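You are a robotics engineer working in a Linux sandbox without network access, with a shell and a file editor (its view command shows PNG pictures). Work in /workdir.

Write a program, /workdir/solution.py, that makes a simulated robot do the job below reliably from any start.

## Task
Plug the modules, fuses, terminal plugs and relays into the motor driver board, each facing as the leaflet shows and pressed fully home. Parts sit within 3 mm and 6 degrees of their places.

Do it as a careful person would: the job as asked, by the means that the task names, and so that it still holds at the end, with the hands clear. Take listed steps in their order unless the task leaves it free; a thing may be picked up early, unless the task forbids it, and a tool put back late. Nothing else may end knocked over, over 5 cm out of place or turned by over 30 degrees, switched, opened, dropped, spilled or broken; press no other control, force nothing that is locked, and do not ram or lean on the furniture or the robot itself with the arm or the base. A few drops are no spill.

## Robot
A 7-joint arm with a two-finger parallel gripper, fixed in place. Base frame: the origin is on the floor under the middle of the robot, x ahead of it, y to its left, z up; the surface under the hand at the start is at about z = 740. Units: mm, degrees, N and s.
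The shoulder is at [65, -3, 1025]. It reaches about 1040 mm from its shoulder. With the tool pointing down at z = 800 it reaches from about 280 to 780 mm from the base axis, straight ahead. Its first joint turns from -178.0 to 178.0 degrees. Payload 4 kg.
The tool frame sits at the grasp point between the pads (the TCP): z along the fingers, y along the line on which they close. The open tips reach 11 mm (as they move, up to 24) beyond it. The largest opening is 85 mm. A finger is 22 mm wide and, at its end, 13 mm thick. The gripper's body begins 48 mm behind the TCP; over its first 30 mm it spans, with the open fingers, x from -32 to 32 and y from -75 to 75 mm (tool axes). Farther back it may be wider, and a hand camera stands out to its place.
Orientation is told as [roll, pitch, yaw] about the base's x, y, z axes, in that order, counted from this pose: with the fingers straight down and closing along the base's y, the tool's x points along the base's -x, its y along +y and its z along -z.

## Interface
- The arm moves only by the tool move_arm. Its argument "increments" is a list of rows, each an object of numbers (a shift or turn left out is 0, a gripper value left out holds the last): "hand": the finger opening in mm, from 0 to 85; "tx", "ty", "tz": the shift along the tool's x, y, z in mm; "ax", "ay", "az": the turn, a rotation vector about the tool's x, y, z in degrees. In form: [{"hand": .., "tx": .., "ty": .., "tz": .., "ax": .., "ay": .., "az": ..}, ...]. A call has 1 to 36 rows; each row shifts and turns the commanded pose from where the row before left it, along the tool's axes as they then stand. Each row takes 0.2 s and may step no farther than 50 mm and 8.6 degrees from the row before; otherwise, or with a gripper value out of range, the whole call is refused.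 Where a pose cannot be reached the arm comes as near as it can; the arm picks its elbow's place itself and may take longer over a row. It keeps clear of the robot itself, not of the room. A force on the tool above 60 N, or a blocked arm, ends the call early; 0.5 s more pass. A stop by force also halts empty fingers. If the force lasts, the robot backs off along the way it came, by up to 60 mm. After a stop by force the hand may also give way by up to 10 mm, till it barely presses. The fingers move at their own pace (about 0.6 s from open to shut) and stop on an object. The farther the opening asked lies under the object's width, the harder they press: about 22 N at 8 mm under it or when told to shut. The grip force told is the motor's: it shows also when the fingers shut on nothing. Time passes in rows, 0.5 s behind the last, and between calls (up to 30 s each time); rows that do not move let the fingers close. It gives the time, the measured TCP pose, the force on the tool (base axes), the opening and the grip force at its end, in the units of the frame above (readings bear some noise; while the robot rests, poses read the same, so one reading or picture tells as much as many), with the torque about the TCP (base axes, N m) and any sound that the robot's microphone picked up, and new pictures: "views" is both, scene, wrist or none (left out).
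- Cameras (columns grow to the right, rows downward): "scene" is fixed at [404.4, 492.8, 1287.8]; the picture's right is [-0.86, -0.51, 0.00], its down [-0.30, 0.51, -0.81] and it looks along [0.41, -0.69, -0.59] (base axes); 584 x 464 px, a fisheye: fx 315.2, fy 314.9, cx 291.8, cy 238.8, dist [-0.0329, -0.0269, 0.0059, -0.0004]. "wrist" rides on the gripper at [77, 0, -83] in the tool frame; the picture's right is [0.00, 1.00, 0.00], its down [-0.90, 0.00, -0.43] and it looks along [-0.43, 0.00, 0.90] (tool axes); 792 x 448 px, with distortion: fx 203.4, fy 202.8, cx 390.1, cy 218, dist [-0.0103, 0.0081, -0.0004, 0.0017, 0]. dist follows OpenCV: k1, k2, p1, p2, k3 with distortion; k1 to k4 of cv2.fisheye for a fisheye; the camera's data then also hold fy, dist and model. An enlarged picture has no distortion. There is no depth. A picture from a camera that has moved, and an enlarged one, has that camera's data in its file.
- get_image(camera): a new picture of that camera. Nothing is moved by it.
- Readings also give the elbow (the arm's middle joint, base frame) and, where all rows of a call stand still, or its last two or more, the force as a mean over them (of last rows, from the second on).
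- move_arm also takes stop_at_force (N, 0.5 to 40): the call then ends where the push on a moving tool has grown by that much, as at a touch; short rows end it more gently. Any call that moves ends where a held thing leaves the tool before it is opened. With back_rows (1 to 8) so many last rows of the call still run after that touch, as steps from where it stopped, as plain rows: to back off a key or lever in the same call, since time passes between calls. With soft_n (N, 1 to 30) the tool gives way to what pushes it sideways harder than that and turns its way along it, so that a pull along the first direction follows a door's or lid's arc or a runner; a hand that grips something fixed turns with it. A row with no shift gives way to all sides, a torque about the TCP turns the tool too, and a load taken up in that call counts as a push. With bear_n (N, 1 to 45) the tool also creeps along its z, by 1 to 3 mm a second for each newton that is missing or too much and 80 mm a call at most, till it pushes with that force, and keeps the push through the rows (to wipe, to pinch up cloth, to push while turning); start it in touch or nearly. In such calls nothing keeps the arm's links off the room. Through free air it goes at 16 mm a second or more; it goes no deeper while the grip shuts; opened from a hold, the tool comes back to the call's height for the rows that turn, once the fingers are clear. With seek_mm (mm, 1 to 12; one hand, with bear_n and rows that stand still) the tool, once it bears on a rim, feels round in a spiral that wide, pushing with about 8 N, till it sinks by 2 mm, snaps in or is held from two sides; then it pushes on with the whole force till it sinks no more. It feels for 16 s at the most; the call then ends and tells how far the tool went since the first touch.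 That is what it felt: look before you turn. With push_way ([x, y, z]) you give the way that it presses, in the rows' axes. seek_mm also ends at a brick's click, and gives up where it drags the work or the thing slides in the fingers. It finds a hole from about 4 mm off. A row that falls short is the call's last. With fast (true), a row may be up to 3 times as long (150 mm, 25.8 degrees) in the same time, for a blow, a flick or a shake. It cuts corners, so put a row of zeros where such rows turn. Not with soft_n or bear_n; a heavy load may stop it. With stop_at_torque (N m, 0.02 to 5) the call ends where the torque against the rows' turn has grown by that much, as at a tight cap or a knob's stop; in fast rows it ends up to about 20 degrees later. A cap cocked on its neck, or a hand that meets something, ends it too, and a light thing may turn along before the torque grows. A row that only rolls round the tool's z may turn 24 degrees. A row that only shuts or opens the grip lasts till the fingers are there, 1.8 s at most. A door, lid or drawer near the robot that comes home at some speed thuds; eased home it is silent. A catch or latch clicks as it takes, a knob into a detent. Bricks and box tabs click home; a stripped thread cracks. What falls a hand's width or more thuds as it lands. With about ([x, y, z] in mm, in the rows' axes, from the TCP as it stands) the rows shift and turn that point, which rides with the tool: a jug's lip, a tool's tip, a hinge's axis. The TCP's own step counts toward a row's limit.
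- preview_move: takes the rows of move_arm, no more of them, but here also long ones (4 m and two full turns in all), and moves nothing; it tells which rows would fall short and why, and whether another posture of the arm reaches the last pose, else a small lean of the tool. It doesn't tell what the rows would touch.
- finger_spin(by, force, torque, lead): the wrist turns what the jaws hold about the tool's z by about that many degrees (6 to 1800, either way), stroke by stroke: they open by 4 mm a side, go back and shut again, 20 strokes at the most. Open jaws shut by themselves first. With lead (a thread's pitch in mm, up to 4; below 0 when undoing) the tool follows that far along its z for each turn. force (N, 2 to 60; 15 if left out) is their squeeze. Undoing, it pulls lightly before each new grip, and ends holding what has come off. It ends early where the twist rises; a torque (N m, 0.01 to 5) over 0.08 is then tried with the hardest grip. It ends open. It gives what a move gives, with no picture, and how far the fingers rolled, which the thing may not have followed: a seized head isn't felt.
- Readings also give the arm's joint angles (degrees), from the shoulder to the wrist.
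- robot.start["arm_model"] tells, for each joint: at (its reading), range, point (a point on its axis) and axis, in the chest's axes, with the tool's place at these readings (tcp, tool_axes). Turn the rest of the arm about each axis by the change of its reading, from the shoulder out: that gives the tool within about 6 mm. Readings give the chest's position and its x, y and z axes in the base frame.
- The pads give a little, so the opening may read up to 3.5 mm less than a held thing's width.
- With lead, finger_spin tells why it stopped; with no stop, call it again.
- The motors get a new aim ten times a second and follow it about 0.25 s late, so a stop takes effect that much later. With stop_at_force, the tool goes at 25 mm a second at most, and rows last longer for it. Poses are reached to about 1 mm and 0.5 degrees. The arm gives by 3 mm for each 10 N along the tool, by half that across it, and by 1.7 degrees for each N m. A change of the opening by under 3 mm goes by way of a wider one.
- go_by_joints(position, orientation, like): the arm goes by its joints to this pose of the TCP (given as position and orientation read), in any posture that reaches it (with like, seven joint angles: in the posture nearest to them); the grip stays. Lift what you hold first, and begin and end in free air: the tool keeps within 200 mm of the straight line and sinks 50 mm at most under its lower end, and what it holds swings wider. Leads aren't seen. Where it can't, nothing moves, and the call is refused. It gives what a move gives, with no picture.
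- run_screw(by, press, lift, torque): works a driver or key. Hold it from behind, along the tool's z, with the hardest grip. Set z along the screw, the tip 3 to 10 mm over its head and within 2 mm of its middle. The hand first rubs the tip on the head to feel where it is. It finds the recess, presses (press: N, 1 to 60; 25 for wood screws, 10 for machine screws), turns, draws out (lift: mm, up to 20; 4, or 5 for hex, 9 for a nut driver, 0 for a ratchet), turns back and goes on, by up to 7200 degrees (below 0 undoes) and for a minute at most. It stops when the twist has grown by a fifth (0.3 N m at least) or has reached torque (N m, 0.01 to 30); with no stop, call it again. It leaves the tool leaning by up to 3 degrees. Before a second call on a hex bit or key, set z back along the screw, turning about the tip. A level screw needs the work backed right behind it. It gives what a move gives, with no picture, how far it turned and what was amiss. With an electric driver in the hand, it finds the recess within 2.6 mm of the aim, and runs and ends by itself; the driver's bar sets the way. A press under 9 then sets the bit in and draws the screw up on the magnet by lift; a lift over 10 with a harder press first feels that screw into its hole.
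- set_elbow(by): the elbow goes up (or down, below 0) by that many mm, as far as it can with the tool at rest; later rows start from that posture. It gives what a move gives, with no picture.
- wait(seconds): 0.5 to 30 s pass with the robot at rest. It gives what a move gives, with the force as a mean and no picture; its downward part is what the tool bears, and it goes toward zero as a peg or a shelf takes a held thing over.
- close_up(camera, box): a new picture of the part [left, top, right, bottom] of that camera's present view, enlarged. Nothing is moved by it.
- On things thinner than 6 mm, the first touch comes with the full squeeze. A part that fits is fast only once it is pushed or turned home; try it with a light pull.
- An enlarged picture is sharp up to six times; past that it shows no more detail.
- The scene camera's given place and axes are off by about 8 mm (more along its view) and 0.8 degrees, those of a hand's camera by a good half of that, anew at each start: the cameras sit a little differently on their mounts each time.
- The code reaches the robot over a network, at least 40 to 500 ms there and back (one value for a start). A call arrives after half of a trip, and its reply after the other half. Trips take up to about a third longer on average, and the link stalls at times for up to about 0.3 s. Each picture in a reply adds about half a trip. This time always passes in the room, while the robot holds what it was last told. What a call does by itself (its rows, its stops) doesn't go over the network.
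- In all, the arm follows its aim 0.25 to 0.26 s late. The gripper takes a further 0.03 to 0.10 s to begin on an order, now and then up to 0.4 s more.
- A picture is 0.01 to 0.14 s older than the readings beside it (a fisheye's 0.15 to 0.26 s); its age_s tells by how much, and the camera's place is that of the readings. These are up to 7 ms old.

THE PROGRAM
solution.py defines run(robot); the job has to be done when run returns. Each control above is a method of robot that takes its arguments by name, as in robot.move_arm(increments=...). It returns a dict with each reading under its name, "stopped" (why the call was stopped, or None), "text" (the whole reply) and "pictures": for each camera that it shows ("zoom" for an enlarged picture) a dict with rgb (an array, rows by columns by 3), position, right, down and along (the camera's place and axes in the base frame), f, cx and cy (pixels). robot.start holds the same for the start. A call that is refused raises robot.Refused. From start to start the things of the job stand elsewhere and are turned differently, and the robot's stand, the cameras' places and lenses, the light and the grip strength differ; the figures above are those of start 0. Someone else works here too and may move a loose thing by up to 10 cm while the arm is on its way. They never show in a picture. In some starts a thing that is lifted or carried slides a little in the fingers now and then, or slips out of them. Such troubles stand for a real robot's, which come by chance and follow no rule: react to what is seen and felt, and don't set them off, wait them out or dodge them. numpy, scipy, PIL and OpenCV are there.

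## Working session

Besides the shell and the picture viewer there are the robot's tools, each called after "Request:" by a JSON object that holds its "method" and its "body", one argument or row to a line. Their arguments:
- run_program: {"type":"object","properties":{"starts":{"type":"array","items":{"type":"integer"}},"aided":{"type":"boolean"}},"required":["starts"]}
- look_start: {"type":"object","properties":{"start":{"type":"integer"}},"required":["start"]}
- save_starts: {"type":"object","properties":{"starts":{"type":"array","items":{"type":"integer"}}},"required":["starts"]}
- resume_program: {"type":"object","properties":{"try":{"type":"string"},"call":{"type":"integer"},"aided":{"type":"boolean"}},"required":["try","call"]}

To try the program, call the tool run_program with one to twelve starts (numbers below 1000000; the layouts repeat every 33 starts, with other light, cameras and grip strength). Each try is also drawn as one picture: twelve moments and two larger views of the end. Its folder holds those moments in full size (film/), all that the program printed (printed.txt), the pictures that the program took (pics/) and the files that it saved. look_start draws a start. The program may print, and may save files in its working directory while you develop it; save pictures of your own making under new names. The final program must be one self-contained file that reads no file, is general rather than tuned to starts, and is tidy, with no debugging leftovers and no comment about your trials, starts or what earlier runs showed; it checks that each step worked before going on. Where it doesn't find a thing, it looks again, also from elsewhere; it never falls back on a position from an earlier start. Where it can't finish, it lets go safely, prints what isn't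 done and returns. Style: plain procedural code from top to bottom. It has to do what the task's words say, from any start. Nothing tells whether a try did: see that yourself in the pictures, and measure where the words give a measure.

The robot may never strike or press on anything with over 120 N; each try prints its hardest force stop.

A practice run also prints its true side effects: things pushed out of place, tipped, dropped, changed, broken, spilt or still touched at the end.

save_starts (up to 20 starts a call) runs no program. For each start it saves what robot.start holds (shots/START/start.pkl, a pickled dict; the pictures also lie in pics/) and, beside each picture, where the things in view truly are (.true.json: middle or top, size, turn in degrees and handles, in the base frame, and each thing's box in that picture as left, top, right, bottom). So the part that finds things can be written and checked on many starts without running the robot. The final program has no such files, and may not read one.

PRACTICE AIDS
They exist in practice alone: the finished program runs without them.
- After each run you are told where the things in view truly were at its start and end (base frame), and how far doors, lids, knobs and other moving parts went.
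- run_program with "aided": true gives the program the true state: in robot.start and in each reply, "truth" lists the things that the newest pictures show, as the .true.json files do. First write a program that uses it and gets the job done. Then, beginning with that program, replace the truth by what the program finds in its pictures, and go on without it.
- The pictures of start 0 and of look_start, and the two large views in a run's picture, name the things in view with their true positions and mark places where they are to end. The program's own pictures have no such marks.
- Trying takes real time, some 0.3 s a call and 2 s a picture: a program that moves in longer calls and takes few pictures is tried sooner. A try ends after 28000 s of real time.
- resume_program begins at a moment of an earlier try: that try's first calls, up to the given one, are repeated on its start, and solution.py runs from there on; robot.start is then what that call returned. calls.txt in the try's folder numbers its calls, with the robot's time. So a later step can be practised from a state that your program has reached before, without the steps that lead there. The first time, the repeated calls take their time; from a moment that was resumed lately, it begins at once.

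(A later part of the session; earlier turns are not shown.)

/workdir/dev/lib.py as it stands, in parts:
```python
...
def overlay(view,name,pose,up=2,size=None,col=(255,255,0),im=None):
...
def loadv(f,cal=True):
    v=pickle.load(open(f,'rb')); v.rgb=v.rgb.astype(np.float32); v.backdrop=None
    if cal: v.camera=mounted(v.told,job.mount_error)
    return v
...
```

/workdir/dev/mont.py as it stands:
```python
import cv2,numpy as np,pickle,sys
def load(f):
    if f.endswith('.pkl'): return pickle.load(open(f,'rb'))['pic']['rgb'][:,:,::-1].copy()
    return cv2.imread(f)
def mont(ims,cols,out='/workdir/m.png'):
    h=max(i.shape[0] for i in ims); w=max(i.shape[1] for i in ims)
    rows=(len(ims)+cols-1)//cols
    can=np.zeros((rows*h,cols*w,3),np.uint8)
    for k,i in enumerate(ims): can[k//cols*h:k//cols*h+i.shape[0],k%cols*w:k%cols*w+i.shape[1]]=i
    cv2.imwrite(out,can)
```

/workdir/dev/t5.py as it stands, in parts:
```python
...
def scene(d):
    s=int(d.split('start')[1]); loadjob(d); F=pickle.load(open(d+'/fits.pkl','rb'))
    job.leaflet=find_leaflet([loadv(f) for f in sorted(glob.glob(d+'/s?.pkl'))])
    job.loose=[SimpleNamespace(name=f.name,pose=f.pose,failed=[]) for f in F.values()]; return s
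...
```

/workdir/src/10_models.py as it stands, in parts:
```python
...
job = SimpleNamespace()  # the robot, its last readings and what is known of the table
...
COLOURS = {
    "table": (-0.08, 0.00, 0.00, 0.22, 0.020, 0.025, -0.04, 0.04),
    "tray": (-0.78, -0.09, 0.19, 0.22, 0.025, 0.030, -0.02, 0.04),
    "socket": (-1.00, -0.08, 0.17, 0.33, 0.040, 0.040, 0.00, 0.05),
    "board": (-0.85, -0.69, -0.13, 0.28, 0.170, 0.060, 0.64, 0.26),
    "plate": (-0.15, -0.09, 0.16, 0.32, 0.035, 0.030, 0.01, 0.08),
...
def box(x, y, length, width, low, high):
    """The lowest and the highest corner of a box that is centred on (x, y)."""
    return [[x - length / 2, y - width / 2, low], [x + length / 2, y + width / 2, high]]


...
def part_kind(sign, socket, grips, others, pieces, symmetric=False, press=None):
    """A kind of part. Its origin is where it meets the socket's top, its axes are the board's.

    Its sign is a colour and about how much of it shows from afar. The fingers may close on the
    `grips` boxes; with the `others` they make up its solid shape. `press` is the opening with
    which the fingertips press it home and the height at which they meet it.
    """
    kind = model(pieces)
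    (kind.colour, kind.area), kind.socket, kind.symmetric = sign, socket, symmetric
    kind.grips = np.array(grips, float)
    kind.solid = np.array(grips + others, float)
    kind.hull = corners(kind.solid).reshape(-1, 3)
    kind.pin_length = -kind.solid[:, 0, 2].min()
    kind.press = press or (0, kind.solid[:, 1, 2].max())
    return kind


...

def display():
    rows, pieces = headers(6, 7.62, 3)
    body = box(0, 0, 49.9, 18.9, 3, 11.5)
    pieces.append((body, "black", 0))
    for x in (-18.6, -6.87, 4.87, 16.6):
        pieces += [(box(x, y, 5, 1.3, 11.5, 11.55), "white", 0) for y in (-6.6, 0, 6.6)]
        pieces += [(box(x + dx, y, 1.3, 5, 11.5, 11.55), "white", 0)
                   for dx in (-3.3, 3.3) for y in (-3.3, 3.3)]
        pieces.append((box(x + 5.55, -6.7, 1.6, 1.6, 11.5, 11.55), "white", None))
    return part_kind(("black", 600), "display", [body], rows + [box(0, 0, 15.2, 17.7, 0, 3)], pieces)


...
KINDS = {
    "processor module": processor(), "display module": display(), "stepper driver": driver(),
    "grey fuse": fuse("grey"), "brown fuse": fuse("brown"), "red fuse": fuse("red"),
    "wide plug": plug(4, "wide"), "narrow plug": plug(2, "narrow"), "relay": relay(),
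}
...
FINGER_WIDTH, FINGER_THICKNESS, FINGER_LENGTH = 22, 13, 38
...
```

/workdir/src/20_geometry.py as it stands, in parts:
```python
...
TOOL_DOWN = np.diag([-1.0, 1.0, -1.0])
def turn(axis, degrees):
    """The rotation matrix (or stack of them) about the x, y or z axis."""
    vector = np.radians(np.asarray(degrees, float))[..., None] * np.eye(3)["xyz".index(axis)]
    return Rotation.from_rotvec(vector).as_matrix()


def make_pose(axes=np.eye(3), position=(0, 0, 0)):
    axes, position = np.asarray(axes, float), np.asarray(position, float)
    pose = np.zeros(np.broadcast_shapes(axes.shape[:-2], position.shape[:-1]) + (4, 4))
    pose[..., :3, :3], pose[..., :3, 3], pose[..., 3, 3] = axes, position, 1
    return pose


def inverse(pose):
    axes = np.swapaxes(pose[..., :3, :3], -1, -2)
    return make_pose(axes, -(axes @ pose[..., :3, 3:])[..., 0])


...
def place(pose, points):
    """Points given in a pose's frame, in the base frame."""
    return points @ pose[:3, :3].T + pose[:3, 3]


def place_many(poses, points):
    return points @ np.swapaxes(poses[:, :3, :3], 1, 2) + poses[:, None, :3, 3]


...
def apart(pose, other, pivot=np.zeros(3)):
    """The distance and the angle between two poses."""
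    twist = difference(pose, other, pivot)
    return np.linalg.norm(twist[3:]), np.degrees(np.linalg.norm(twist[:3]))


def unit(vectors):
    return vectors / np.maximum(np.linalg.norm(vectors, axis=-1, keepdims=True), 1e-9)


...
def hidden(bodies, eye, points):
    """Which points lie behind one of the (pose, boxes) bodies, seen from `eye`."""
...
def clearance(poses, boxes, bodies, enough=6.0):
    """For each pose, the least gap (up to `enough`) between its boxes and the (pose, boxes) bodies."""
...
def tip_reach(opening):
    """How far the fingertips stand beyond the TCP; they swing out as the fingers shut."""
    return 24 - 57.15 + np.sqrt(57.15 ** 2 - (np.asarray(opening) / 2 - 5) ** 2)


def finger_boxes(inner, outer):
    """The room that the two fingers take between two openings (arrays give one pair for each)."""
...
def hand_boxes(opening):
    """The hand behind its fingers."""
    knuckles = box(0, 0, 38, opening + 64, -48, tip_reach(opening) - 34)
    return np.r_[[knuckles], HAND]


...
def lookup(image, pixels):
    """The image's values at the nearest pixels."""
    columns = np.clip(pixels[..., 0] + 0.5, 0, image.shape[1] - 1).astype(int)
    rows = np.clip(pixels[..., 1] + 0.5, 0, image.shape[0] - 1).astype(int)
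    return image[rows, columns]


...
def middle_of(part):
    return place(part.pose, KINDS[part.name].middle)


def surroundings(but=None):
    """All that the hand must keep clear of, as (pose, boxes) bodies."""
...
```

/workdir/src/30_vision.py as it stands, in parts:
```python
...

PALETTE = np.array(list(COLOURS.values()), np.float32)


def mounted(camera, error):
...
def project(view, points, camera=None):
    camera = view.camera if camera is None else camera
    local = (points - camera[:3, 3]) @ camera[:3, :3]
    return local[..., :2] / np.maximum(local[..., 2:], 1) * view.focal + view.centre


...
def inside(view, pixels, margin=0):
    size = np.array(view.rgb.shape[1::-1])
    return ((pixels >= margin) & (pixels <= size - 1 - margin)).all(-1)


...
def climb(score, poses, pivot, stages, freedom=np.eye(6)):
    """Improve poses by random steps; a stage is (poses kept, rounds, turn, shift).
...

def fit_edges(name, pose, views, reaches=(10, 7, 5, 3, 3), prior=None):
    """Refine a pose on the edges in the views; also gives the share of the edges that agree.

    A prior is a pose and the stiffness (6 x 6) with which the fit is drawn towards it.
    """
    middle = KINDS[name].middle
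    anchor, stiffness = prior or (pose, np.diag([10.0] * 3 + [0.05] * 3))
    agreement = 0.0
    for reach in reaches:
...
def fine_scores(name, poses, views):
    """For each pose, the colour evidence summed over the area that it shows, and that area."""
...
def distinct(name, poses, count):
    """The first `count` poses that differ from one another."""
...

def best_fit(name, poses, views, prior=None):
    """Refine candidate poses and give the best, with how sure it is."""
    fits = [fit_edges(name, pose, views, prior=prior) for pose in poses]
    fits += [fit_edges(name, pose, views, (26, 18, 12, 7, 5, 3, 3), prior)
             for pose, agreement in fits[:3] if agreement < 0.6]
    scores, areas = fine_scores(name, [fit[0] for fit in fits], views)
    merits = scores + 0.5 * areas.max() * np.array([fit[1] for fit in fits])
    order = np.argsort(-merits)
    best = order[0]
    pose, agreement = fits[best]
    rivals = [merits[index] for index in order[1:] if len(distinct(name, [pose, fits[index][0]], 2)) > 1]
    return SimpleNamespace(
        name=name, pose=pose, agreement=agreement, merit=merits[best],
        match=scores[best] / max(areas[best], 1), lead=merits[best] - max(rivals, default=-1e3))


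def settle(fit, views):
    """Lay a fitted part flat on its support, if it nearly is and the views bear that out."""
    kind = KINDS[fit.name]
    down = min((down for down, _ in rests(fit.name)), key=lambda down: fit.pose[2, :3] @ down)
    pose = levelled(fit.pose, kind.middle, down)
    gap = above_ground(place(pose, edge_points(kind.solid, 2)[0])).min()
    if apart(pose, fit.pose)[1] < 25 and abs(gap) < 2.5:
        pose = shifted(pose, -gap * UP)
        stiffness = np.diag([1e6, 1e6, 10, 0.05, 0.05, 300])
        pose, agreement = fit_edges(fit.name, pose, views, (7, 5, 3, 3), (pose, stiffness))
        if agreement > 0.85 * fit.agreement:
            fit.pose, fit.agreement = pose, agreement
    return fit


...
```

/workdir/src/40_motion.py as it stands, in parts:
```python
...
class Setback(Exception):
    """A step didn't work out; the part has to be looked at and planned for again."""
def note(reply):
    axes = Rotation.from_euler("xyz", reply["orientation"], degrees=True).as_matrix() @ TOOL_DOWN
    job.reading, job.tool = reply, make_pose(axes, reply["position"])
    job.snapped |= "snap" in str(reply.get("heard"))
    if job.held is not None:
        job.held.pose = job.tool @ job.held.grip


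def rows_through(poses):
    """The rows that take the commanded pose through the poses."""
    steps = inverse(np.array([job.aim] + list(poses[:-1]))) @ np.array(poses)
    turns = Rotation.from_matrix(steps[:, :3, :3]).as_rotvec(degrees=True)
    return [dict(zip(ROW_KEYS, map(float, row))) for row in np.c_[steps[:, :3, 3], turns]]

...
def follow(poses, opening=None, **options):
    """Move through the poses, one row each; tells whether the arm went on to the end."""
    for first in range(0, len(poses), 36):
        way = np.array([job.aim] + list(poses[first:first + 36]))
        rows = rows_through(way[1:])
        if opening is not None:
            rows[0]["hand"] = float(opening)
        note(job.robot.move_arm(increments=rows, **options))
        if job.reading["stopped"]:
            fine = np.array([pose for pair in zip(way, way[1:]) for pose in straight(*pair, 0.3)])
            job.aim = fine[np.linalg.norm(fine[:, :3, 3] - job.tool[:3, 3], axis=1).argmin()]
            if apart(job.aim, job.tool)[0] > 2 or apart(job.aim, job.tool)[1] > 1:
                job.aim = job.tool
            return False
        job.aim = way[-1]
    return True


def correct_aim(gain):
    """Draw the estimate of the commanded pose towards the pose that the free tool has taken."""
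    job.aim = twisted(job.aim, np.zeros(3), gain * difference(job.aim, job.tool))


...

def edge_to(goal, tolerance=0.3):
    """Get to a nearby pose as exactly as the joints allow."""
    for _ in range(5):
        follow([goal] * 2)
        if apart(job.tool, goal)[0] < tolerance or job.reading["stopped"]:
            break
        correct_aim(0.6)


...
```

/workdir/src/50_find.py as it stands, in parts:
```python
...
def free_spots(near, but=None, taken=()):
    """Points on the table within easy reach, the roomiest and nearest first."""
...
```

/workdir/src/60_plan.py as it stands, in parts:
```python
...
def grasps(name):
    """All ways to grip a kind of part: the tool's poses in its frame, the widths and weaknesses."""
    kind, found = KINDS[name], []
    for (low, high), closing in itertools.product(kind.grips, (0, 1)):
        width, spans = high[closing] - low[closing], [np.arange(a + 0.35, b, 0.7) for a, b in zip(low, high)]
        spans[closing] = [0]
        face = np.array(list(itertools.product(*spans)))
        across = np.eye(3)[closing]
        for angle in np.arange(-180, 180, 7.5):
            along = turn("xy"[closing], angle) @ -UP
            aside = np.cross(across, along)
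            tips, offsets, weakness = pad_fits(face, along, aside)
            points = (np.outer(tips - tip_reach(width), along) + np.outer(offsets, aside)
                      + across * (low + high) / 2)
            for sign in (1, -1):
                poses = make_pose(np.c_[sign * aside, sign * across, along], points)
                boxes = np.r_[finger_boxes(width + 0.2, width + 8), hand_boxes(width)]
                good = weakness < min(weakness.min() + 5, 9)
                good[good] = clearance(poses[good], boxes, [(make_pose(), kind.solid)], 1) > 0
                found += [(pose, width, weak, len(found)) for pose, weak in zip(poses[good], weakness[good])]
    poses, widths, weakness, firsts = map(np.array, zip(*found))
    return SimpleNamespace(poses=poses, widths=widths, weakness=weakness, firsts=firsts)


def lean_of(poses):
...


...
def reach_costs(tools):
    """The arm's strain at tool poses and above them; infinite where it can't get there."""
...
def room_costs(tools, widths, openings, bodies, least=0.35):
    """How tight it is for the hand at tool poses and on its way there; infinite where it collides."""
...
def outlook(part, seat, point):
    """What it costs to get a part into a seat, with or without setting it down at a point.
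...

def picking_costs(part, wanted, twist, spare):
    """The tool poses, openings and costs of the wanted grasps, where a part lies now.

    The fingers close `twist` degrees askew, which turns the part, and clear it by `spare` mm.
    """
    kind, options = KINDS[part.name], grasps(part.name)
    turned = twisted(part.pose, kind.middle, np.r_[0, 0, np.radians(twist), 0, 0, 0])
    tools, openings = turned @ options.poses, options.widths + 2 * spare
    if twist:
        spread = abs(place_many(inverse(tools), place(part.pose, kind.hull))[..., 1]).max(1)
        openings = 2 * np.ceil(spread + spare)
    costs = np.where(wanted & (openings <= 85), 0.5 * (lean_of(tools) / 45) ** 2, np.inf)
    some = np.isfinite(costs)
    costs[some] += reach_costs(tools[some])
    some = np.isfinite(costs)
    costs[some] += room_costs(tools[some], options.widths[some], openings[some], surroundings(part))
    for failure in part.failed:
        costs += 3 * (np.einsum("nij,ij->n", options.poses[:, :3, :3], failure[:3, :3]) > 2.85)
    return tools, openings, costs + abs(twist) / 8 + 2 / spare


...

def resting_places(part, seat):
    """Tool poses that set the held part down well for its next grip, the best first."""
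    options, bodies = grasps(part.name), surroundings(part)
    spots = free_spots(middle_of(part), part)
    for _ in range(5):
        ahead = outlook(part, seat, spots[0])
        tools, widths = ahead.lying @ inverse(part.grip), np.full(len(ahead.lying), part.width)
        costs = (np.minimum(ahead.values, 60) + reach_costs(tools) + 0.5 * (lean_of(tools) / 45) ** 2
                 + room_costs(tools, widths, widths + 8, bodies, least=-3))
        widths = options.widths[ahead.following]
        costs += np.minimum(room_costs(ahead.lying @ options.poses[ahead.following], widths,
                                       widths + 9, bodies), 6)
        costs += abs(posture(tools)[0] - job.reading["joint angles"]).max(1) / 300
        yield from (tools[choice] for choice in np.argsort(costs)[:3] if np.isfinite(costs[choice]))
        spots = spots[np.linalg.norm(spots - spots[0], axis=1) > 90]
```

```bash
cd /workdir
python3 - <<'E'
import sys; sys.path.insert(0,'dev')
exec(open('dev/lib.py').read())
ims=[]
for r,n in [('015_start2',k) for k in (16,17,18,19,20,25)]+[('015_start0',k) for k in (16,17,18,20,22,24)]:
    v=pickle.load(open(f'runs/{r}/v{n:03d}.pkl','rb')); im=v.rgb[60:400,200:600,::-1].copy(); im=(255*(im/255.)**.7).astype(np.uint8); cv2.putText(im,r[-1]+' '+str(n),(5,20),0,0.7,(0,255,255),2); ims.append(im)
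cv2.imwrite('m.png',np.vstack([np.hstack(ims[i:i+4]) for i in range(0,12,4)]))
E
grep -E 'plan_grip|search_pose.*fuse' runs/015_start*/log.txt | grep -E 'grey|red' | cut -c1-180
```

```text
runs/015_start0/log.txt:  70.4    search_pose -> grey fuse [468.  239.8 742.1] tilt 87 yaw -145 v[14, 15] agree 0.71 match 2.56 lead 234 merit 837
runs/015_start0/log.txt:  70.4  plan_grip -> #1 grey fuse [468.  239.8 742.1] tilt 87 yaw -145 cost 10.1  w19 o28 lean 49/38 tw 0
runs/015_start0/log.txt: 505.9    search_pose -> grey fuse [714.  251.4 745.7] tilt 65 yaw 31 v[45, 46] agree 0.35 match 2.39 lead 4 merit 783
runs/015_start2/log.txt:  84.2    search_pose -> red fuse [545.2 317.6 746.2] tilt 87 yaw -56 v[14, 15] agree 0.72 match 2.60 lead 118 merit 823
runs/015_start2/log.txt:  84.2  plan_grip -> #1 red fuse [545.2 317.6 746.2] tilt 87 yaw -56 cost 11.8  w19 o32 lean 49/38 tw 12
runs/015_start2/log.txt: 299.4        search_pose -> grey fuse [359.  117.6 746.8] tilt 90 yaw -84 v[34, 35] agree 0.31 match 2.28 lead 12 merit 671
runs/015_start2/log.txt: 347.7        search_pose -> grey fuse [ 607.1 -169.7  759.9] tilt 106 yaw -51 v[42, 43] agree 0.40 match 1.68 lead 0 merit 544
runs/015_start2/log.txt: 418.8        search_pose -> grey fuse [743.2 300.4 742.2] tilt 87 yaw 120 v[53, 54] agree 0.67 match 2.60 lead 206 merit 841
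```

View /workdir/m.png

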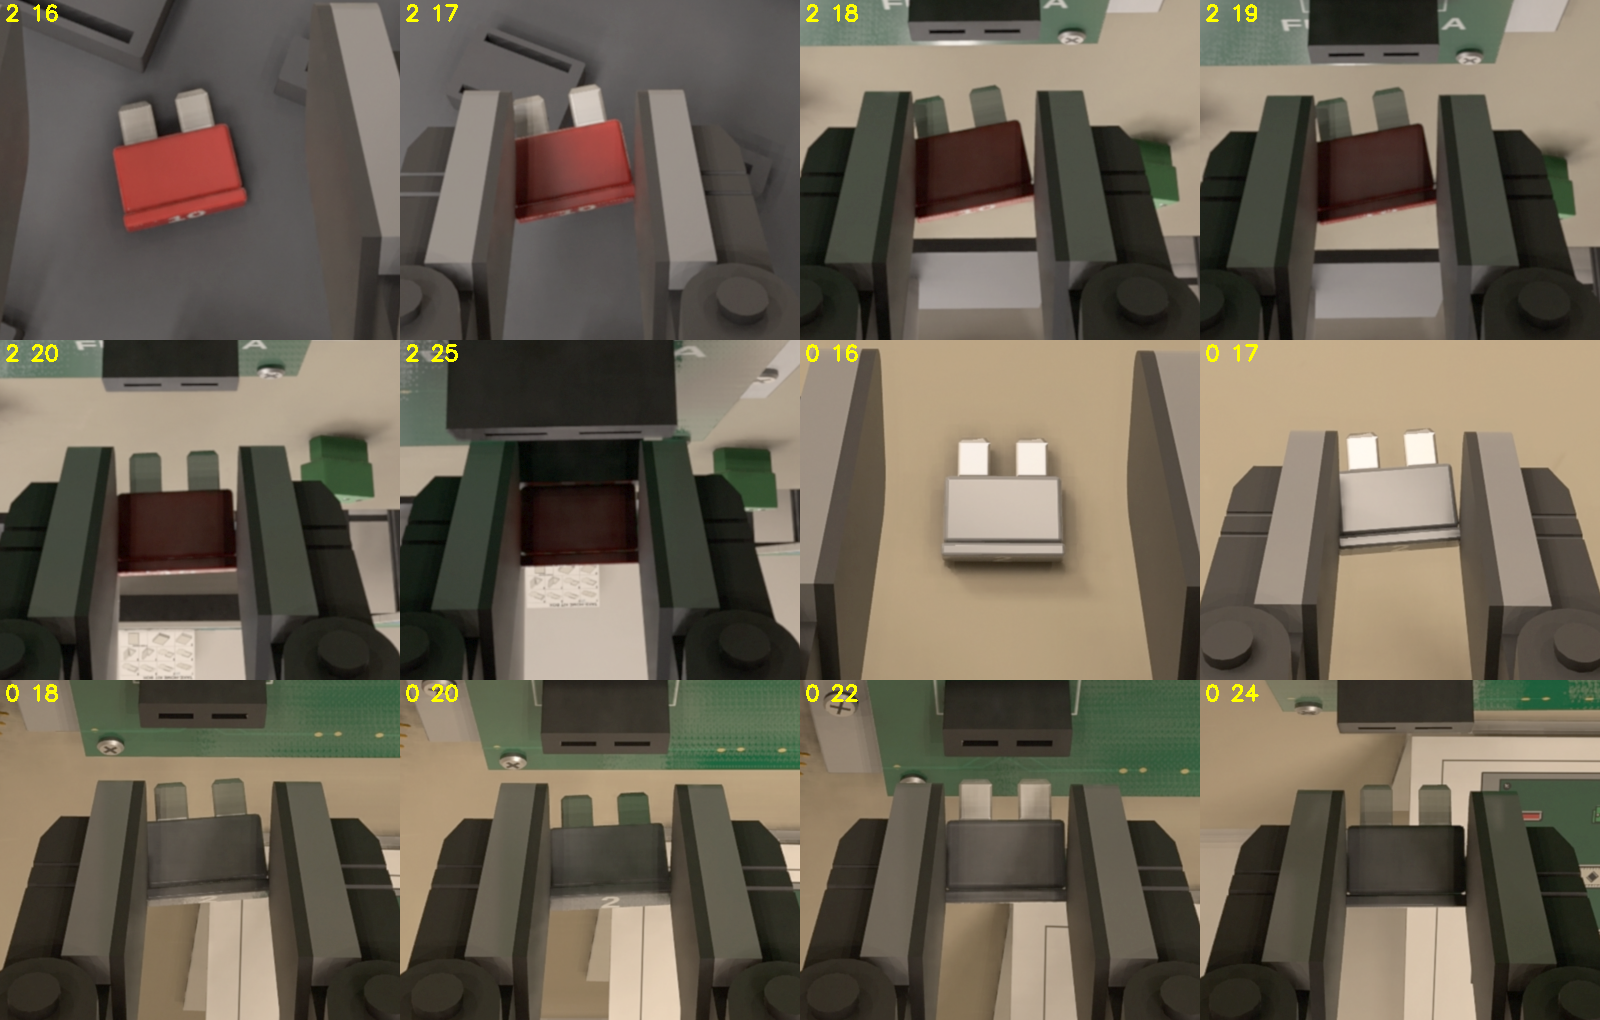

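```bash
cd /workdir
cat dev/t5.py; ls runs | tr '\n' ' '; grep -n 'red fuse' runs/013_start0/log.txt | head -3 | cut -c1-150; ls runs/011_start5 runs/012_start16 2>/dev/null | tr '\n' ' ' | cut -c1-900
```

```text
from lib import *
def scene(d):
    s=int(d.split('start')[1]); loadjob(d); F=pickle.load(open(d+'/fits.pkl','rb'))
    job.leaflet=find_leaflet([loadv(f) for f in sorted(glob.glob(d+'/s?.pkl'))])
    job.loose=[SimpleNamespace(name=f.name,pose=f.pose,failed=[]) for f in F.values()]; return s
def do(d):
    s=scene(d); out=[]
    for spot in PLACES:
        seat=seat_of(spot); t0=time.time(); parts=[p for p in job.loose if p.name==spot[1]]
        if not parts: continue
        p=parts[0]; b=plan_grip(p,seat); m=middle_of(p); tilt=np.degrees(np.arccos(p.pose[2,2]))
        if b is None: out.append(f'{s} {spot[0]} {m.round()} tilt {tilt:.0f} NONE')
        else:
            o=grasps(p.name); w=o.weakness[np.flatnonzero((o.poses==b.grasp).all((1,2)))[0]]; tw=apart(b.tool,p.pose@b.grasp)[1]
            out.append(f"{s} {spot[0]} {m.round()} tilt {tilt:.0f} cost {b.cost:.1f} weak {w:.1f} {'' if b.direct else 'ASIDE'} w{b.width:.0f} o{b.opening:.0f} lean {lean_of(b.tool):.0f}/{lean_of(b.grasp):.0f} tw {tw:.0f} tip {place(b.grasp,np.array([0,0,tip_reach(b.width)])).round(1)} {time.time()-t0:.1f}s")
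        job.loose=[q for q in job.loose if q is not p]; p.pose=seat; job.fitted.append(p)
    print('\n'.join(out),flush=True)
if __name__=='__main__':
    from multiprocessing import Pool
    for k in KINDS: t0=time.time(); g=grasps(k); print(k,len(g.poses),g.weakness.min().round(1),round(time.time()-t0,1))
    Pool(2).map(do,sys.argv[1:] or sorted(glob.glob('runs/01[12]_*')),1)
002_start3 003_start3 004_start3 005_start12 005_start4 005_start7 005_start9 006_start3 007_start3 008_start3 009_start3 010_start3 011_start0 011_start4 012_start1 012_start10 012_start11 012_start12 012_start14 012_start16 012_start17 012_start19 012_start2 012_start5 012_start7 012_start9 013_start0 013_start2 014_start0 015_start0 015_start2 38: 165.6      search_pose -> red fuse [672.7 366.8 745.5] tilt 86 yaw 179 v[34, 35] agree 0.77 match 2.56 lead 114 merit 839
77: 283.9          search_pose -> red fuse [610.   27.1 768.9] tilt 90 yaw -2 v[52, 53] agree 0.36 match 0.20 lead 12 merit 104
191: 791.2    plan_grip -> #11 NONE red fuse [672.7 366.8 745.5] tilt 86 yaw 179
runs/012_start16: b0.pkl b1.pkl b2.pkl b3.pkl b4.pkl b5.pkl calls.txt film film.png fits.pkl job.pkl leaf.pkl log.txt p00_0.pkl p00_1.pkl p01_0.pkl p01_1.pkl p02_0.pkl p02_1.pkl p03_0.pkl p03_1.pkl p04_0.pkl p04_1.pkl p05_0.pkl p05_1.pkl p06_0.pkl p06_1.pkl p07_0.pkl p07_1.pkl p08_0.pkl p08_1.pkl p09_0.pkl p09_1.pkl p10_0.pkl p10_1.pkl p11_0.pkl p11_1.pkl p12_0.pkl p12_1.pkl p13_0.pkl p13_1.pkl p14_0.pkl p14_1.pkl pics printed.txt s0.pkl s1.pkl s2.pkl s3.pkl s4.pkl s5.pkl s6.pkl solution.py 
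```

```bash
cd /workdir; cat > dev/t9.py <<'E'
from t5 import *
ims=[]
for d,name in (('runs/011_start0','red fuse'),('runs/012_start5','brown fuse'),('runs/012_start16','grey fuse')):
    scene(d); F=pickle.load(open(d+'/fits.pkl','rb'))
    for k,f in F.items():
        if f.name==name:
            print(d,k,(inverse(job.board)@f.pose).round(2),job.leaflet[:3,3],(inverse(job.leaflet)@f.pose)[:3].round(2))
            k=int(k) if not isinstance(k,str) else int(k.strip('p'))
            ims.append(np.hstack([overlay(loadv(f'{d}/p{k:02d}_{j}.pkl'),name,f.pose,up=1) for j in (0,1)]))
cv2.imwrite('m.png',np.vstack(ims))
E
OMP_NUM_THREADS=1 python3 dev/t9.py
```

```text
runs/011_start0 11 [[  -0.03    0.05    1.   -295.85]
 [  -1.     -0.     -0.03   58.16]
 [   0.     -1.      0.05   -7.62]
 [   0.      0.      0.      1.  ]] [783.   170.83 740.02] [[   0.03    0.05    1.   -192.45]
 [  -1.      0.      0.03 -122.  ]
 [   0.     -1.      0.05    5.98]]
runs/012_start5 13 [[ -0.41   0.01   0.91 332.46]
 [ -0.89   0.21  -0.4  -87.58]
 [ -0.19  -0.98  -0.08  -9.45]
 [  0.     0.     0.     1.  ]] [772.21  39.01 740.05] [[  -0.3    -0.02    0.95  328.76]
 [  -0.93    0.21   -0.29 -259.7 ]
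 [  -0.19   -0.98   -0.08    4.15]]
runs/012_start16 14 [[  -0.84    0.04    0.54 -247.4 ]
 [  -0.54    0.01   -0.84  262.74]
 [  -0.04   -1.      0.01  -12.24]
 [   0.      0.      0.      1.  ]] [750.3  -43.97 739.93] [[  -0.84    0.04    0.53 -264.94]
 [  -0.53    0.01   -0.85   80.  ]
 [  -0.04   -1.      0.01    1.36]]
```

View /workdir/m.png

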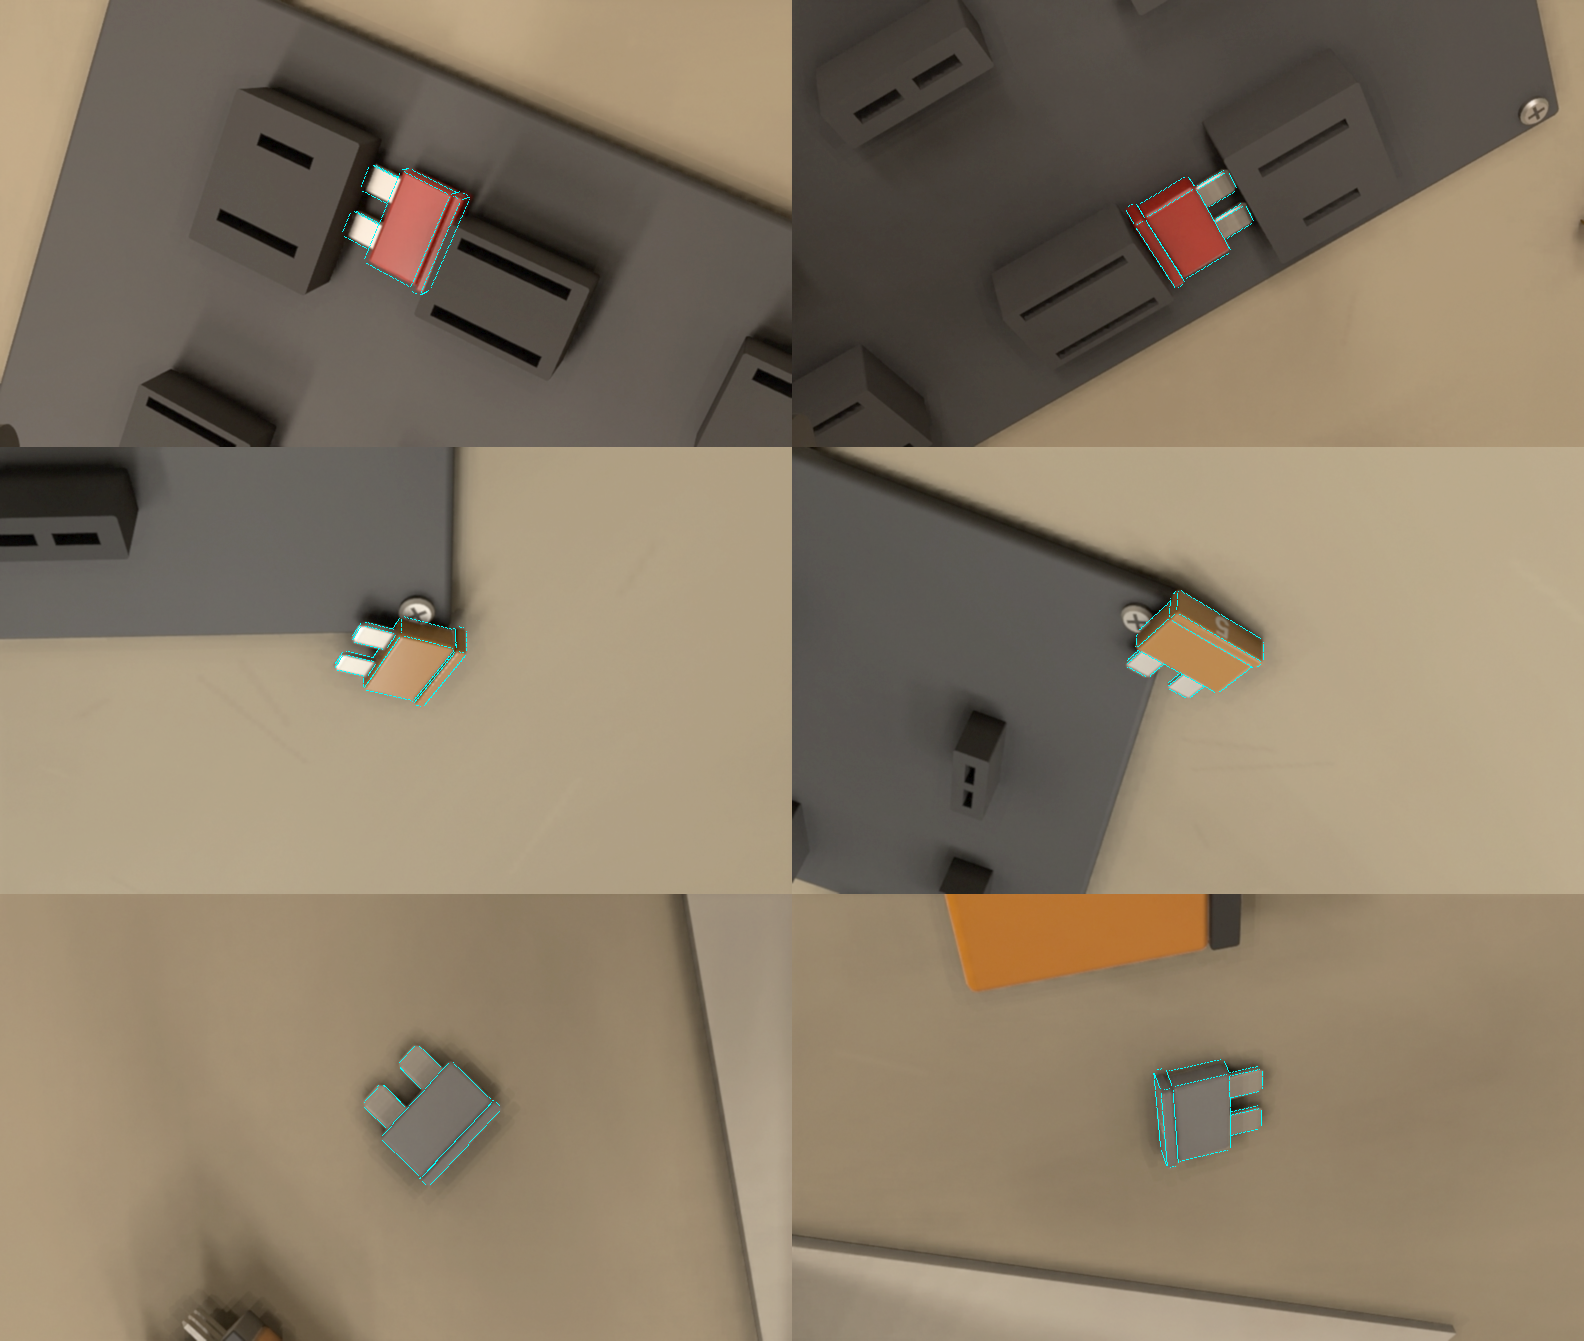

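```bash
cd /workdir; grep -B3 -A4 'left the tool' runs/013_start0/log.txt | cut -c1-230; python3 - <<'E'
import pickle
s=pickle.load(open('/workdir/shots/3/start.pkl','rb'))
print(s.keys()); print(s['arm_model'])
import numpy as np
for k in range(0,20,3):
    s=pickle.load(open(f'/workdir/shots/{k}/start.pkl','rb')); print({a:b for a,b in s.items() if 'chest' in a}, s['position'], s['arm_model']['joints'][0]['point'] if 'joints' in s['arm_model'] else '', s['arm_model']['joints'][1]['point'] if 'joints' in s['arm_model'] else '')
E
```

```text
 259.6      measure_grip -> v48 agree 0.75 r[-0.1  0.4  0. ] t[ 0.2 -0.1  0.4] open 17.8 f 21 
 262.6      edge_to -> err [-0.05  0.08  0.08] Fz 0.5
 266.4      push -> False snap False off [-0.3  1.2 -6.1] | 5.9:6(-4,-0) 5.4:8(-3,-1) 6.0:12(-2,-2)
 267.9        note -> heard None stopped stopped in row 5: the held thing left the tool; the commanded pose is now the measured one F [0.2, 0.0, -0.4] open 7.3
 268.9      measure_grip SETBACK it slipped out of the fingers
 268.9    plug_in SETBACK it slipped out of the fingers
 268.9    get_free 
 270.1    inspect [612.  18. 781.]
--
 543.1      edge_to -> err [ 0.83 -0.46  0.79] Fz 0.7
 547.2      measure_grip -> v79 agree 0.93 r[ 0.1  0.3 -0.1] t[-0.6 -0.7 -0.3] open 18.4 f 19 
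 558.0      measure_grip -> v80 agree 0.86 r[ 0.1  0.3 -0. ] t[ 0.3 -0.6  0.4] open 18.4 f 19 
 564.5          note -> heard None stopped stopped in row 2: the held thing left the tool; the commanded pose is now the measured one F [-1.0, 0.0, 0.2] open 9.3
 564.5      edge_to -> err [-0.93 -0.23 -0.37] Fz 0.2
 577.9      push -> True snap False off [3.6 0.1 4.6] | 2.9:-0(0,-1) 0.5:1(-1,-1) -1.5:0(-0,-1) -4.4:-0(0,0) -4.9:2(0,-1) -5.0:5(-0,1) -5.1:10(-4,-0) -5.2:16(-7,1) -5.3:19(-5,1) -5.4:19(-5,0) -5.8:25(-7,1)
 578.8      measure_grip SETBACK it slipped out of the fingers
 578.8    plug_in SETBACK it slipped out of the fingers
dict_keys(['stopped', 'text', 'time', 'position', 'orientation', 'ft_force', 'torque', 'opening', 'finger_force', 'joint angles', 'elbow', 'chest position', 'chest axes', 'pictures', 'arm_model'])
{'at': [-31.69, 24.8, -64.74, 89.41, 22.64, 80.24, 145.11], 'range': [[-175.0, 175.0], [-126.0, 126.0], [-175.0, 175.0], [2.0, 145.0], [-175.0, 175.0], [-117.0, 117.0], [-175.0, 175.0]], 'point': [[60.0, 0.0, -128.4], [57.2, -4.6, 0.0], [128.9, -56.4, 191.0], [201.0, -97.7, 384.4], [366.5, 24.9, 351.4], [452.0, 84.8, 333.5], [451.9, 84.9, 166.0]], 'axis': [[0.0, 0.0, 1.0], [0.5253, 0.8509, 0.0], [-0.3569, 0.2204, -0.9078], [-0.4743, 0.7944, 0.3794], [-0.8084, -0.5637, 0.1696], [-0.572, 0.8203, 0.0], [0.0001, 0.0001, 1.0]], 'slides': [False, False, False, False, False, False, False], 'tcp': [451.9, 84.9, 24.0], 'tool_axes': [[-1.0, 0.0001, 0.0001], [0.0001, 1.0, -0.0001], [-0.0001, -0.0001, -1.0]]}
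{'chest position': [-0.0, 0.1, 1024.9], 'chest axes': [[1.0, 0.0, 0.0], [0.0, 1.0, 0.0], [0.0, 0.0, 1.0]]} [279.4, 365.3, 1006.9]  
{'chest position': [-0.1, 0.1, 1024.9], 'chest axes': [[1.0, 0.0, 0.0], [0.0, 1.0, 0.0], [0.0, 0.0, 1.0]]} [452.0, 84.7, 1048.8]  
{'chest position': [0.1, -0.0, 1024.9], 'chest axes': [[1.0, 0.0, 0.0], [0.0, 1.0, 0.0], [0.0, 0.0, 1.0]]} [168.1, 405.5, 992.5]  
{'chest position': [0.0, 0.1, 1025.0], 'chest axes': [[1.0, 0.0, 0.0], [0.0, 1.0, 0.0], [0.0, 0.0, 1.0]]} [543.3, 15.2, 1004.8]  
{'chest position': [-0.1, -0.1, 1024.8], 'chest axes': [[1.0, 0.0, 0.0], [0.0, 1.0, 0.0], [0.0, 0.0, 1.0]]} [481.6, -251.5, 1013.9]  
{'chest position': [-0.0, -0.1, 1024.7], 'chest axes': [[1.0, 0.0, 0.0], [0.0, 1.0, 0.0], [0.0, 0.0, 1.0]]} [458.6, 33.0, 1027.7]  
{'chest position': [0.1, -0.0, 1024.7], 'chest axes': [[1.0, 0.0, 0.0], [0.0, 1.0, 0.0], [0.0, 0.0, 1.0]]} [459.1, 27.0, 1085.6]  
```

```bash
cd /workdir; cp -r src src_v1; python3 - <<'E'
import re
def sub(f,a,b,cnt=1):
    s=open(f).read(); assert s.count(a)>=1,(f,a); open(f,'w').write(s.replace(a,b,cnt))
# ---- models
f='src/10_models.py'
sub(f,'''    kind.press = press or (0, kind.solid[:, 1, 2].max())
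    return kind''','''    kind.press = press or (0, kind.solid[:, 1, 2].max())
    return kind''')
sub(f,'''def display():
''','''DIGITS = np.array([(x, 0, 11.55) for x in (-18.6, -6.87, 4.87, 16.6)])
DOT = np.array([5.55, -6.7, 0])  # from the middle of a digit; only the dots show the facing


def display():
''')
sub(f,"for x in (-18.6, -6.87, 4.87, 16.6):\n        pieces","for x in DIGITS[:, 0]:\n        pieces")
sub(f,"box(x + 5.55, -6.7, 1.6","box(x + DOT[0], DOT[1], 1.6")
# ---- motion
f='src/40_motion.py'
sub(f,'''    if job.held is not None:
        job.held.pose = job.tool @ job.held.grip
''','''    if job.held is not None:
        job.held.pose = job.tool @ job.held.grip


def check_hold():
    if job.held is not None and job.reading["opening"] < job.held.width - 4.5:
        job.held, job.aim = None, job.tool
        raise Setback("it slipped out of the fingers")
''')
sub(f,'''        note(job.robot.move_arm(increments=rows, **options))
''','''        note(job.robot.move_arm(increments=rows, **options))
        check_hold()
''')
sub(f,'''def edge_to(goal, tolerance=0.3):
    """Get to a nearby pose as exactly as the joints allow."""
    for _ in range(5):
        follow([goal] * 2)
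        if apart(job.tool, goal)[0] < tolerance or job.reading["stopped"]:
            break
        correct_aim(0.6)
''','''def edge_to(goal, tolerance):
    """Get to a nearby pose within a tolerance, if the joints allow that."""
    for _ in range(6):
        follow([goal] * 2)
        if apart(job.tool, goal)[0] < tolerance or job.reading["stopped"]:
            break
        correct_aim(0.6)
        tolerance *= 1.15
''')
# ---- vision
f='src/30_vision.py'
s=open(f).read()
a=s.index('def best_fit('); b=s.index('def settle(')
s=s[:a]+'''def dots_shown(pose, views):
    """From 1 if a display's dots are where this pose has them to -1 if they are opposite."""
    contrasts = [0.0]
    for view in views:
        eye = view.camera[:3, 3]
        points = place(pose, np.r_[DIGITS + DOT, DIGITS - DOT, DIGITS, DIGITS + [0, 3.3, 0]])
        pixels = project(view, points)
        seen = (inside(view, pixels, 2) & ~hidden(view.blockers, eye, points)).reshape(4, -1).all(0)
        if seen.any() and unit(eye - pose[:3, 3]) @ pose[:3, 2] > 0.3:
            dot, opposite, bar, gap = lookup(view.rgb, pixels).mean(1).reshape(4, -1)[:, seen].mean(1)
            if bar > 1.15 * gap + 4:
                contrasts.append(np.clip((dot - opposite) / (bar - gap), -1, 1))
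    return max(contrasts) + min(contrasts)


def rate_fits(name, fits, views):
    """The (pose, agreement) fits with how well their colours match and their merits, best first."""
    scores, areas = fine_scores(name, [pose for pose, _ in fits], views)
    rated = []
    for (pose, agreement), score, area in zip(fits, scores, areas):
        merit = score + 0.5 * areas.max() * agreement
        if name == "display module":
            merit += 250 * dots_shown(pose, views)
        rated.append(SimpleNamespace(name=name, pose=pose, agreement=agreement, merit=merit,
                                     match=score / max(area, 1)))
    return sorted(rated, key=lambda fit: -fit.merit)


def half_turned(name, pose):
    """The poses in which a part has about the same outline, but faces the other way."""
    kind = KINDS[name]
    pivots = [kind.middle, kind.grips[0].mean(0)] + [DIGITS.mean(0)] * (name == "display module")
    return [pose @ make_pose(turn("z", 180), 2 * pivot * [1, 1, 0])
            for pivot in np.unique(np.round(pivots, 1) * [1, 1, 0], axis=0)]


def best_fit(name, poses, views):
    """Refine candidate poses and give the best, with its lead over those that differ from it."""
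    fits = [fit_edges(name, pose, views) for pose in poses]
    fits += [fit_edges(name, pose, views, FAR_REACHES) for pose, agreement in fits[:3]
             if agreement < 0.6]
    if not KINDS[name].symmetric:
        fits += [fit_edges(name, pose, views)
                 for pose in half_turned(name, rate_fits(name, fits, views)[0].pose)]
    best, *others = rate_fits(name, fits, views)
    rivals = [fit.merit for fit in others if len(distinct(name, [best.pose, fit.pose], 2)) > 1]
    best.lead = best.merit - max(rivals, default=-1e3)
    return best


'''+s[b:]
s=s.replace('''PALETTE = np.array(list(COLOURS.values()), np.float32)
''','''PALETTE = np.array(list(COLOURS.values()), np.float32)
NEAR_REACHES, FAR_REACHES = (10, 7, 5, 3, 3), (26, 18, 12, 7, 5, 3, 3)  # pixels to search for edges
''').replace("reaches=(10, 7, 5, 3, 3), prior","reaches=NEAR_REACHES, prior")
open(f,'w').write(s)
# ---- plan
f='src/60_plan.py'
sub(f,'''                boxes = np.r_[finger_boxes(width + 0.2, width + 8), hand_boxes(width)]
''','''                boxes = np.r_[finger_boxes(width + 0.2, width + 8), hand_boxes(width)]
                boxes[:, 1, 2] += 1
''')
s=open(f).read()
a=s.index('def picking_costs('); 
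s=s[:a]+'''def picking_costs(part, tools, widths, openings):
    """The cost of taking hold of a loose part at each of some tool poses."""
    costs = 0.5 * (lean_of(tools) / 45) ** 2 + reach_costs(tools)
    some = np.isfinite(costs)
    costs[some] += room_costs(tools[some], widths[some], openings[some], surroundings(part))
    for failure in part.failed:
        costs += 3 * (np.einsum("nij,ij->n", tools[:, :3, :3], failure[:3, :3]) > 2.85)
    return costs


def plan_grip(part, seat):
    """The best way to take hold of a part squarely for a seat, or None."""
    options = grasps(part.name)
    ahead = outlook(part, seat, free_spots(middle_of(part), part)[0])
    onward, tools, plans = np.minimum(ahead.direct, ahead.aside), part.pose @ options.poses, []
    for spare in (4.5, 2):
        openings = options.widths + 2 * spare
        costs = onward + picking_costs(part, tools, options.widths, openings) + 2 / spare
        best = costs.argmin()
        plans.append(SimpleNamespace(
            part=part, tool=tools[best], width=options.widths[best], opening=openings[best],
            cost=costs[best], direct=ahead.direct[best] <= ahead.aside[best]))
    plan = min(plans, key=lambda plan: plan.cost)
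    return plan if np.isfinite(plan.cost) else None


def pinches(points, tips):
    """How the fingers would close on a part's points, with their tips' middle at some poses.

    Gives the tool poses that are centred on the part, its widths there and the holds' weaknesses.
    """
    local = place_many(inverse(tips), points)
    depth = np.minimum(FINGER_WIDTH / 2 - abs(local[..., 0]), -local[..., 2])
    across = local[..., 1]
    low, outer_low = (np.where(depth > least, across, 50).min(1) for least in (1, -1))
    high, outer_high = (np.where(depth > least, across, -50).max(1) for least in (1, -1))
    sides = [(depth > 1) & (abs(across - end[:, None]) < 0.8) for end in (low, high)]
    counts = np.maximum([side.sum(1) for side in sides], 1)
    first, second = (np.einsum("np,npi->ni", side, local) / count[:, None]
                     for side, count in zip(sides, counts))
    askew = np.linalg.norm((first - second)[:, ::2], axis=1) / np.maximum(high - low, 0.1)
    off_middle = np.linalg.norm(((first + second) / 2 - local.mean(1))[:, ::2], axis=1)
    weakness = (30 * np.minimum(askew, 1) ** 2 + 6 / np.sqrt(counts.min(0)) + 0.15 * off_middle
                + 0.7 * np.clip(outer_high - outer_low - (high - low), 0, 9) + 20 * (high - low < 3))
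    widths = np.clip(np.ceil(outer_high - outer_low), 3, 75)
    offsets = np.c_[0 * low, (outer_low + outer_high) / 2, -tip_reach(widths)]
    return tips @ make_pose(position=offsets), widths, weakness


def plan_pinch(part):
    """Any hold, square or not, by which a part can be lifted out of a tight spot; or None."""
    kind, bodies = KINDS[part.name], surroundings(part)
    points = place(part.pose, np.vstack([
        list(itertools.product(*(np.linspace(a, b, int((b - a) / spacing) + 2) for a, b in zip(*solid))))
        for solid, spacing in zip(kind.solid, np.sqrt(kind.area) / 11 + 0 * kind.solid[:, 0, 0])]))

    def score(tips):
        tools, widths, weakness = pinches(points, tips)
        gaps = np.minimum(clearance(tools, finger_boxes(widths - 1, widths + 4), bodies, 1.5),
                          clearance(tools, hand_boxes(50), bodies, 6) - 4.5)
        return 5 * gaps - weakness - np.minimum(reach_costs(tools), 12) - abs(tools[:, 2, 1]) * 4

    heading, roll, lean = job.random.uniform([0, -10, -60], [360, 10, 60], (1500, 3)).T
    axes = turn("z", heading) @ turn("x", roll) @ turn("y", lean) @ TOOL_DOWN
    offsets = np.c_[-9 * np.sign(lean) * axes[:, 2, 0] ** 0, 0 * lean, 0 * lean + 2]
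    offsets[:, 0] = np.clip(axes[:, 2, 0] * 30, -9, 9)
    tips = make_pose(axes, middle_of(part)) @ make_pose(position=offsets)
    tips, values = climb(score, tips, np.zeros(3), [(150, 4, 8, 3), (60, 8, 5, 1.5), (40, 8, 2, 0.6)])
    tools, widths, _ = pinches(points, tips)
    costs = picking_costs(part, tools, widths, widths + 4) - values
    best = costs.argmin()
    if costs[best] > 14:
        return None
    return SimpleNamespace(part=part, tool=tools[best], width=widths[best], opening=widths[best] + 4,
                           cost=costs[best], direct=False)


'''+s[s.index('def resting_places('):]
open(f,'w').write(s)
E
cat > dev/t9.py <<'E'
from t5 import *
for d,name in (('runs/011_start0','red fuse'),('runs/012_start5','brown fuse'),('runs/012_start16','grey fuse'),('runs/012_start16','relay'),('runs/012_start9','processor module'),('runs/012_start10','display module')):
    scene(d); p=next(p for p in job.loose if p.name==name)
    for k in range(3):
        t0=time.time(); b=plan_pinch(p)
        if b is None: print(d,name,None); continue
        g=inverse(p.pose)@b.tool
        print(d,name,'cost %.1f w %.0f lean %.0f'%(b.cost,b.width,lean_of(b.tool)),'closing in part',g[:3,1],'tip',place(g,np.array([0,0,tip_reach(b.width)])),'gap',clearance(b.tool[None],finger_boxes(b.width,b.opening),surroundings(p)),'%.1fs'%(time.time()-t0))
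E
OMP_NUM_THREADS=1 python3 dev/t9.py
```

```text
runs/011_start0 red fuse cost -1.0 w 19 lean 46 closing in part [1.   0.   0.01] tip [ 0.09 -7.93 -3.95] gap [1.33] 2.4s
runs/011_start0 red fuse cost -1.1 w 19 lean 41 closing in part [ 1.   -0.    0.01] tip [ 0.07 -7.29 -3.25] gap [1.34] 2.5s
runs/011_start0 red fuse cost -1.2 w 19 lean 41 closing in part [ 1. -0.  0.] tip [-0.   -7.22 -2.99] gap [1.32] 2.5s
runs/012_start5 brown fuse cost -3.3 w 23 lean 8 closing in part [-0.82  0.1   0.57] tip [ 5.37 -1.41 14.15] gap [1.61] 2.1s
runs/012_start5 brown fuse cost -3.4 w 23 lean 7 closing in part [ 0.83 -0.12 -0.55] tip [ 5.26 -1.11 14.39] gap [1.61] 2.2s
runs/012_start5 brown fuse cost -3.0 w 23 lean 18 closing in part [-0.82  0.11  0.55] tip [ 4.83 -3.06 14.  ] gap [1.52] 2.4s
runs/012_start16 grey fuse cost 7.0 w 21 lean 33 closing in part [ 0.26 -0.02 -0.97] tip [-6.06 -6.25  1.3 ] gap [1.75] 2.3s
runs/012_start16 grey fuse cost 7.6 w 22 lean 37 closing in part [ 0.33 -0.01 -0.94] tip [-5.69 -6.68  0.57] gap [1.23] 2.2s
runs/012_start16 grey fuse cost 7.5 w 21 lean 34 closing in part [ 0.24 -0.03 -0.97] tip [-7.08 -6.14  1.39] gap [1.49] 1.9s
runs/012_start16 relay cost -5.9 w 22 lean 5 closing in part [1. 0. 0.] tip [ 0.04 -2.6   8.1 ] gap [6.] 3.9s
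runs/012_start16 relay cost -5.9 w 22 lean 2 closing in part [ 1.   -0.01 -0.  ] tip [-0.07 -0.76  8.46] gap [6.] 4.6s
runs/012_start16 relay cost -5.7 w 29 lean 51 closing in part [-0.01 -1.   -0.  ] tip [ 8.29 -0.07 10.06] gap [6.] 4.6s
runs/012_start9 processor module cost -5.9 w 46 lean 0 closing in part [ 1.   -0.    0.04] tip [-0.07 -0.36  3.84] gap [2.38] 1.7s
runs/012_start9 processor module cost -5.9 w 46 lean 0 closing in part [1.   0.   0.04] tip [-0.08 -0.62  3.98] gap [2.37] 1.6s
runs/012_start9 processor module cost -5.8 w 46 lean 1 closing in part [-1.    0.03 -0.04] tip [-0.12 -1.19  4.21] gap [2.12] 1.9s
runs/012_start10 display module cost -6.2 w 19 lean 2 closing in part [-0.  1.  0.] tip [-0.6  -0.    8.94] gap [2.08] 3.0s
runs/012_start10 display module cost -6.3 w 19 lean 0 closing in part [ 0. -1. -0.] tip [ 1.63 -0.    8.5 ] gap [2.87] 2.9s
runs/012_start10 display module cost -6.1 w 51 lean 1 closing in part [-1.   -0.01 -0.01] tip [-0.03 -0.04  8.68] gap [2.14] 2.6s
```

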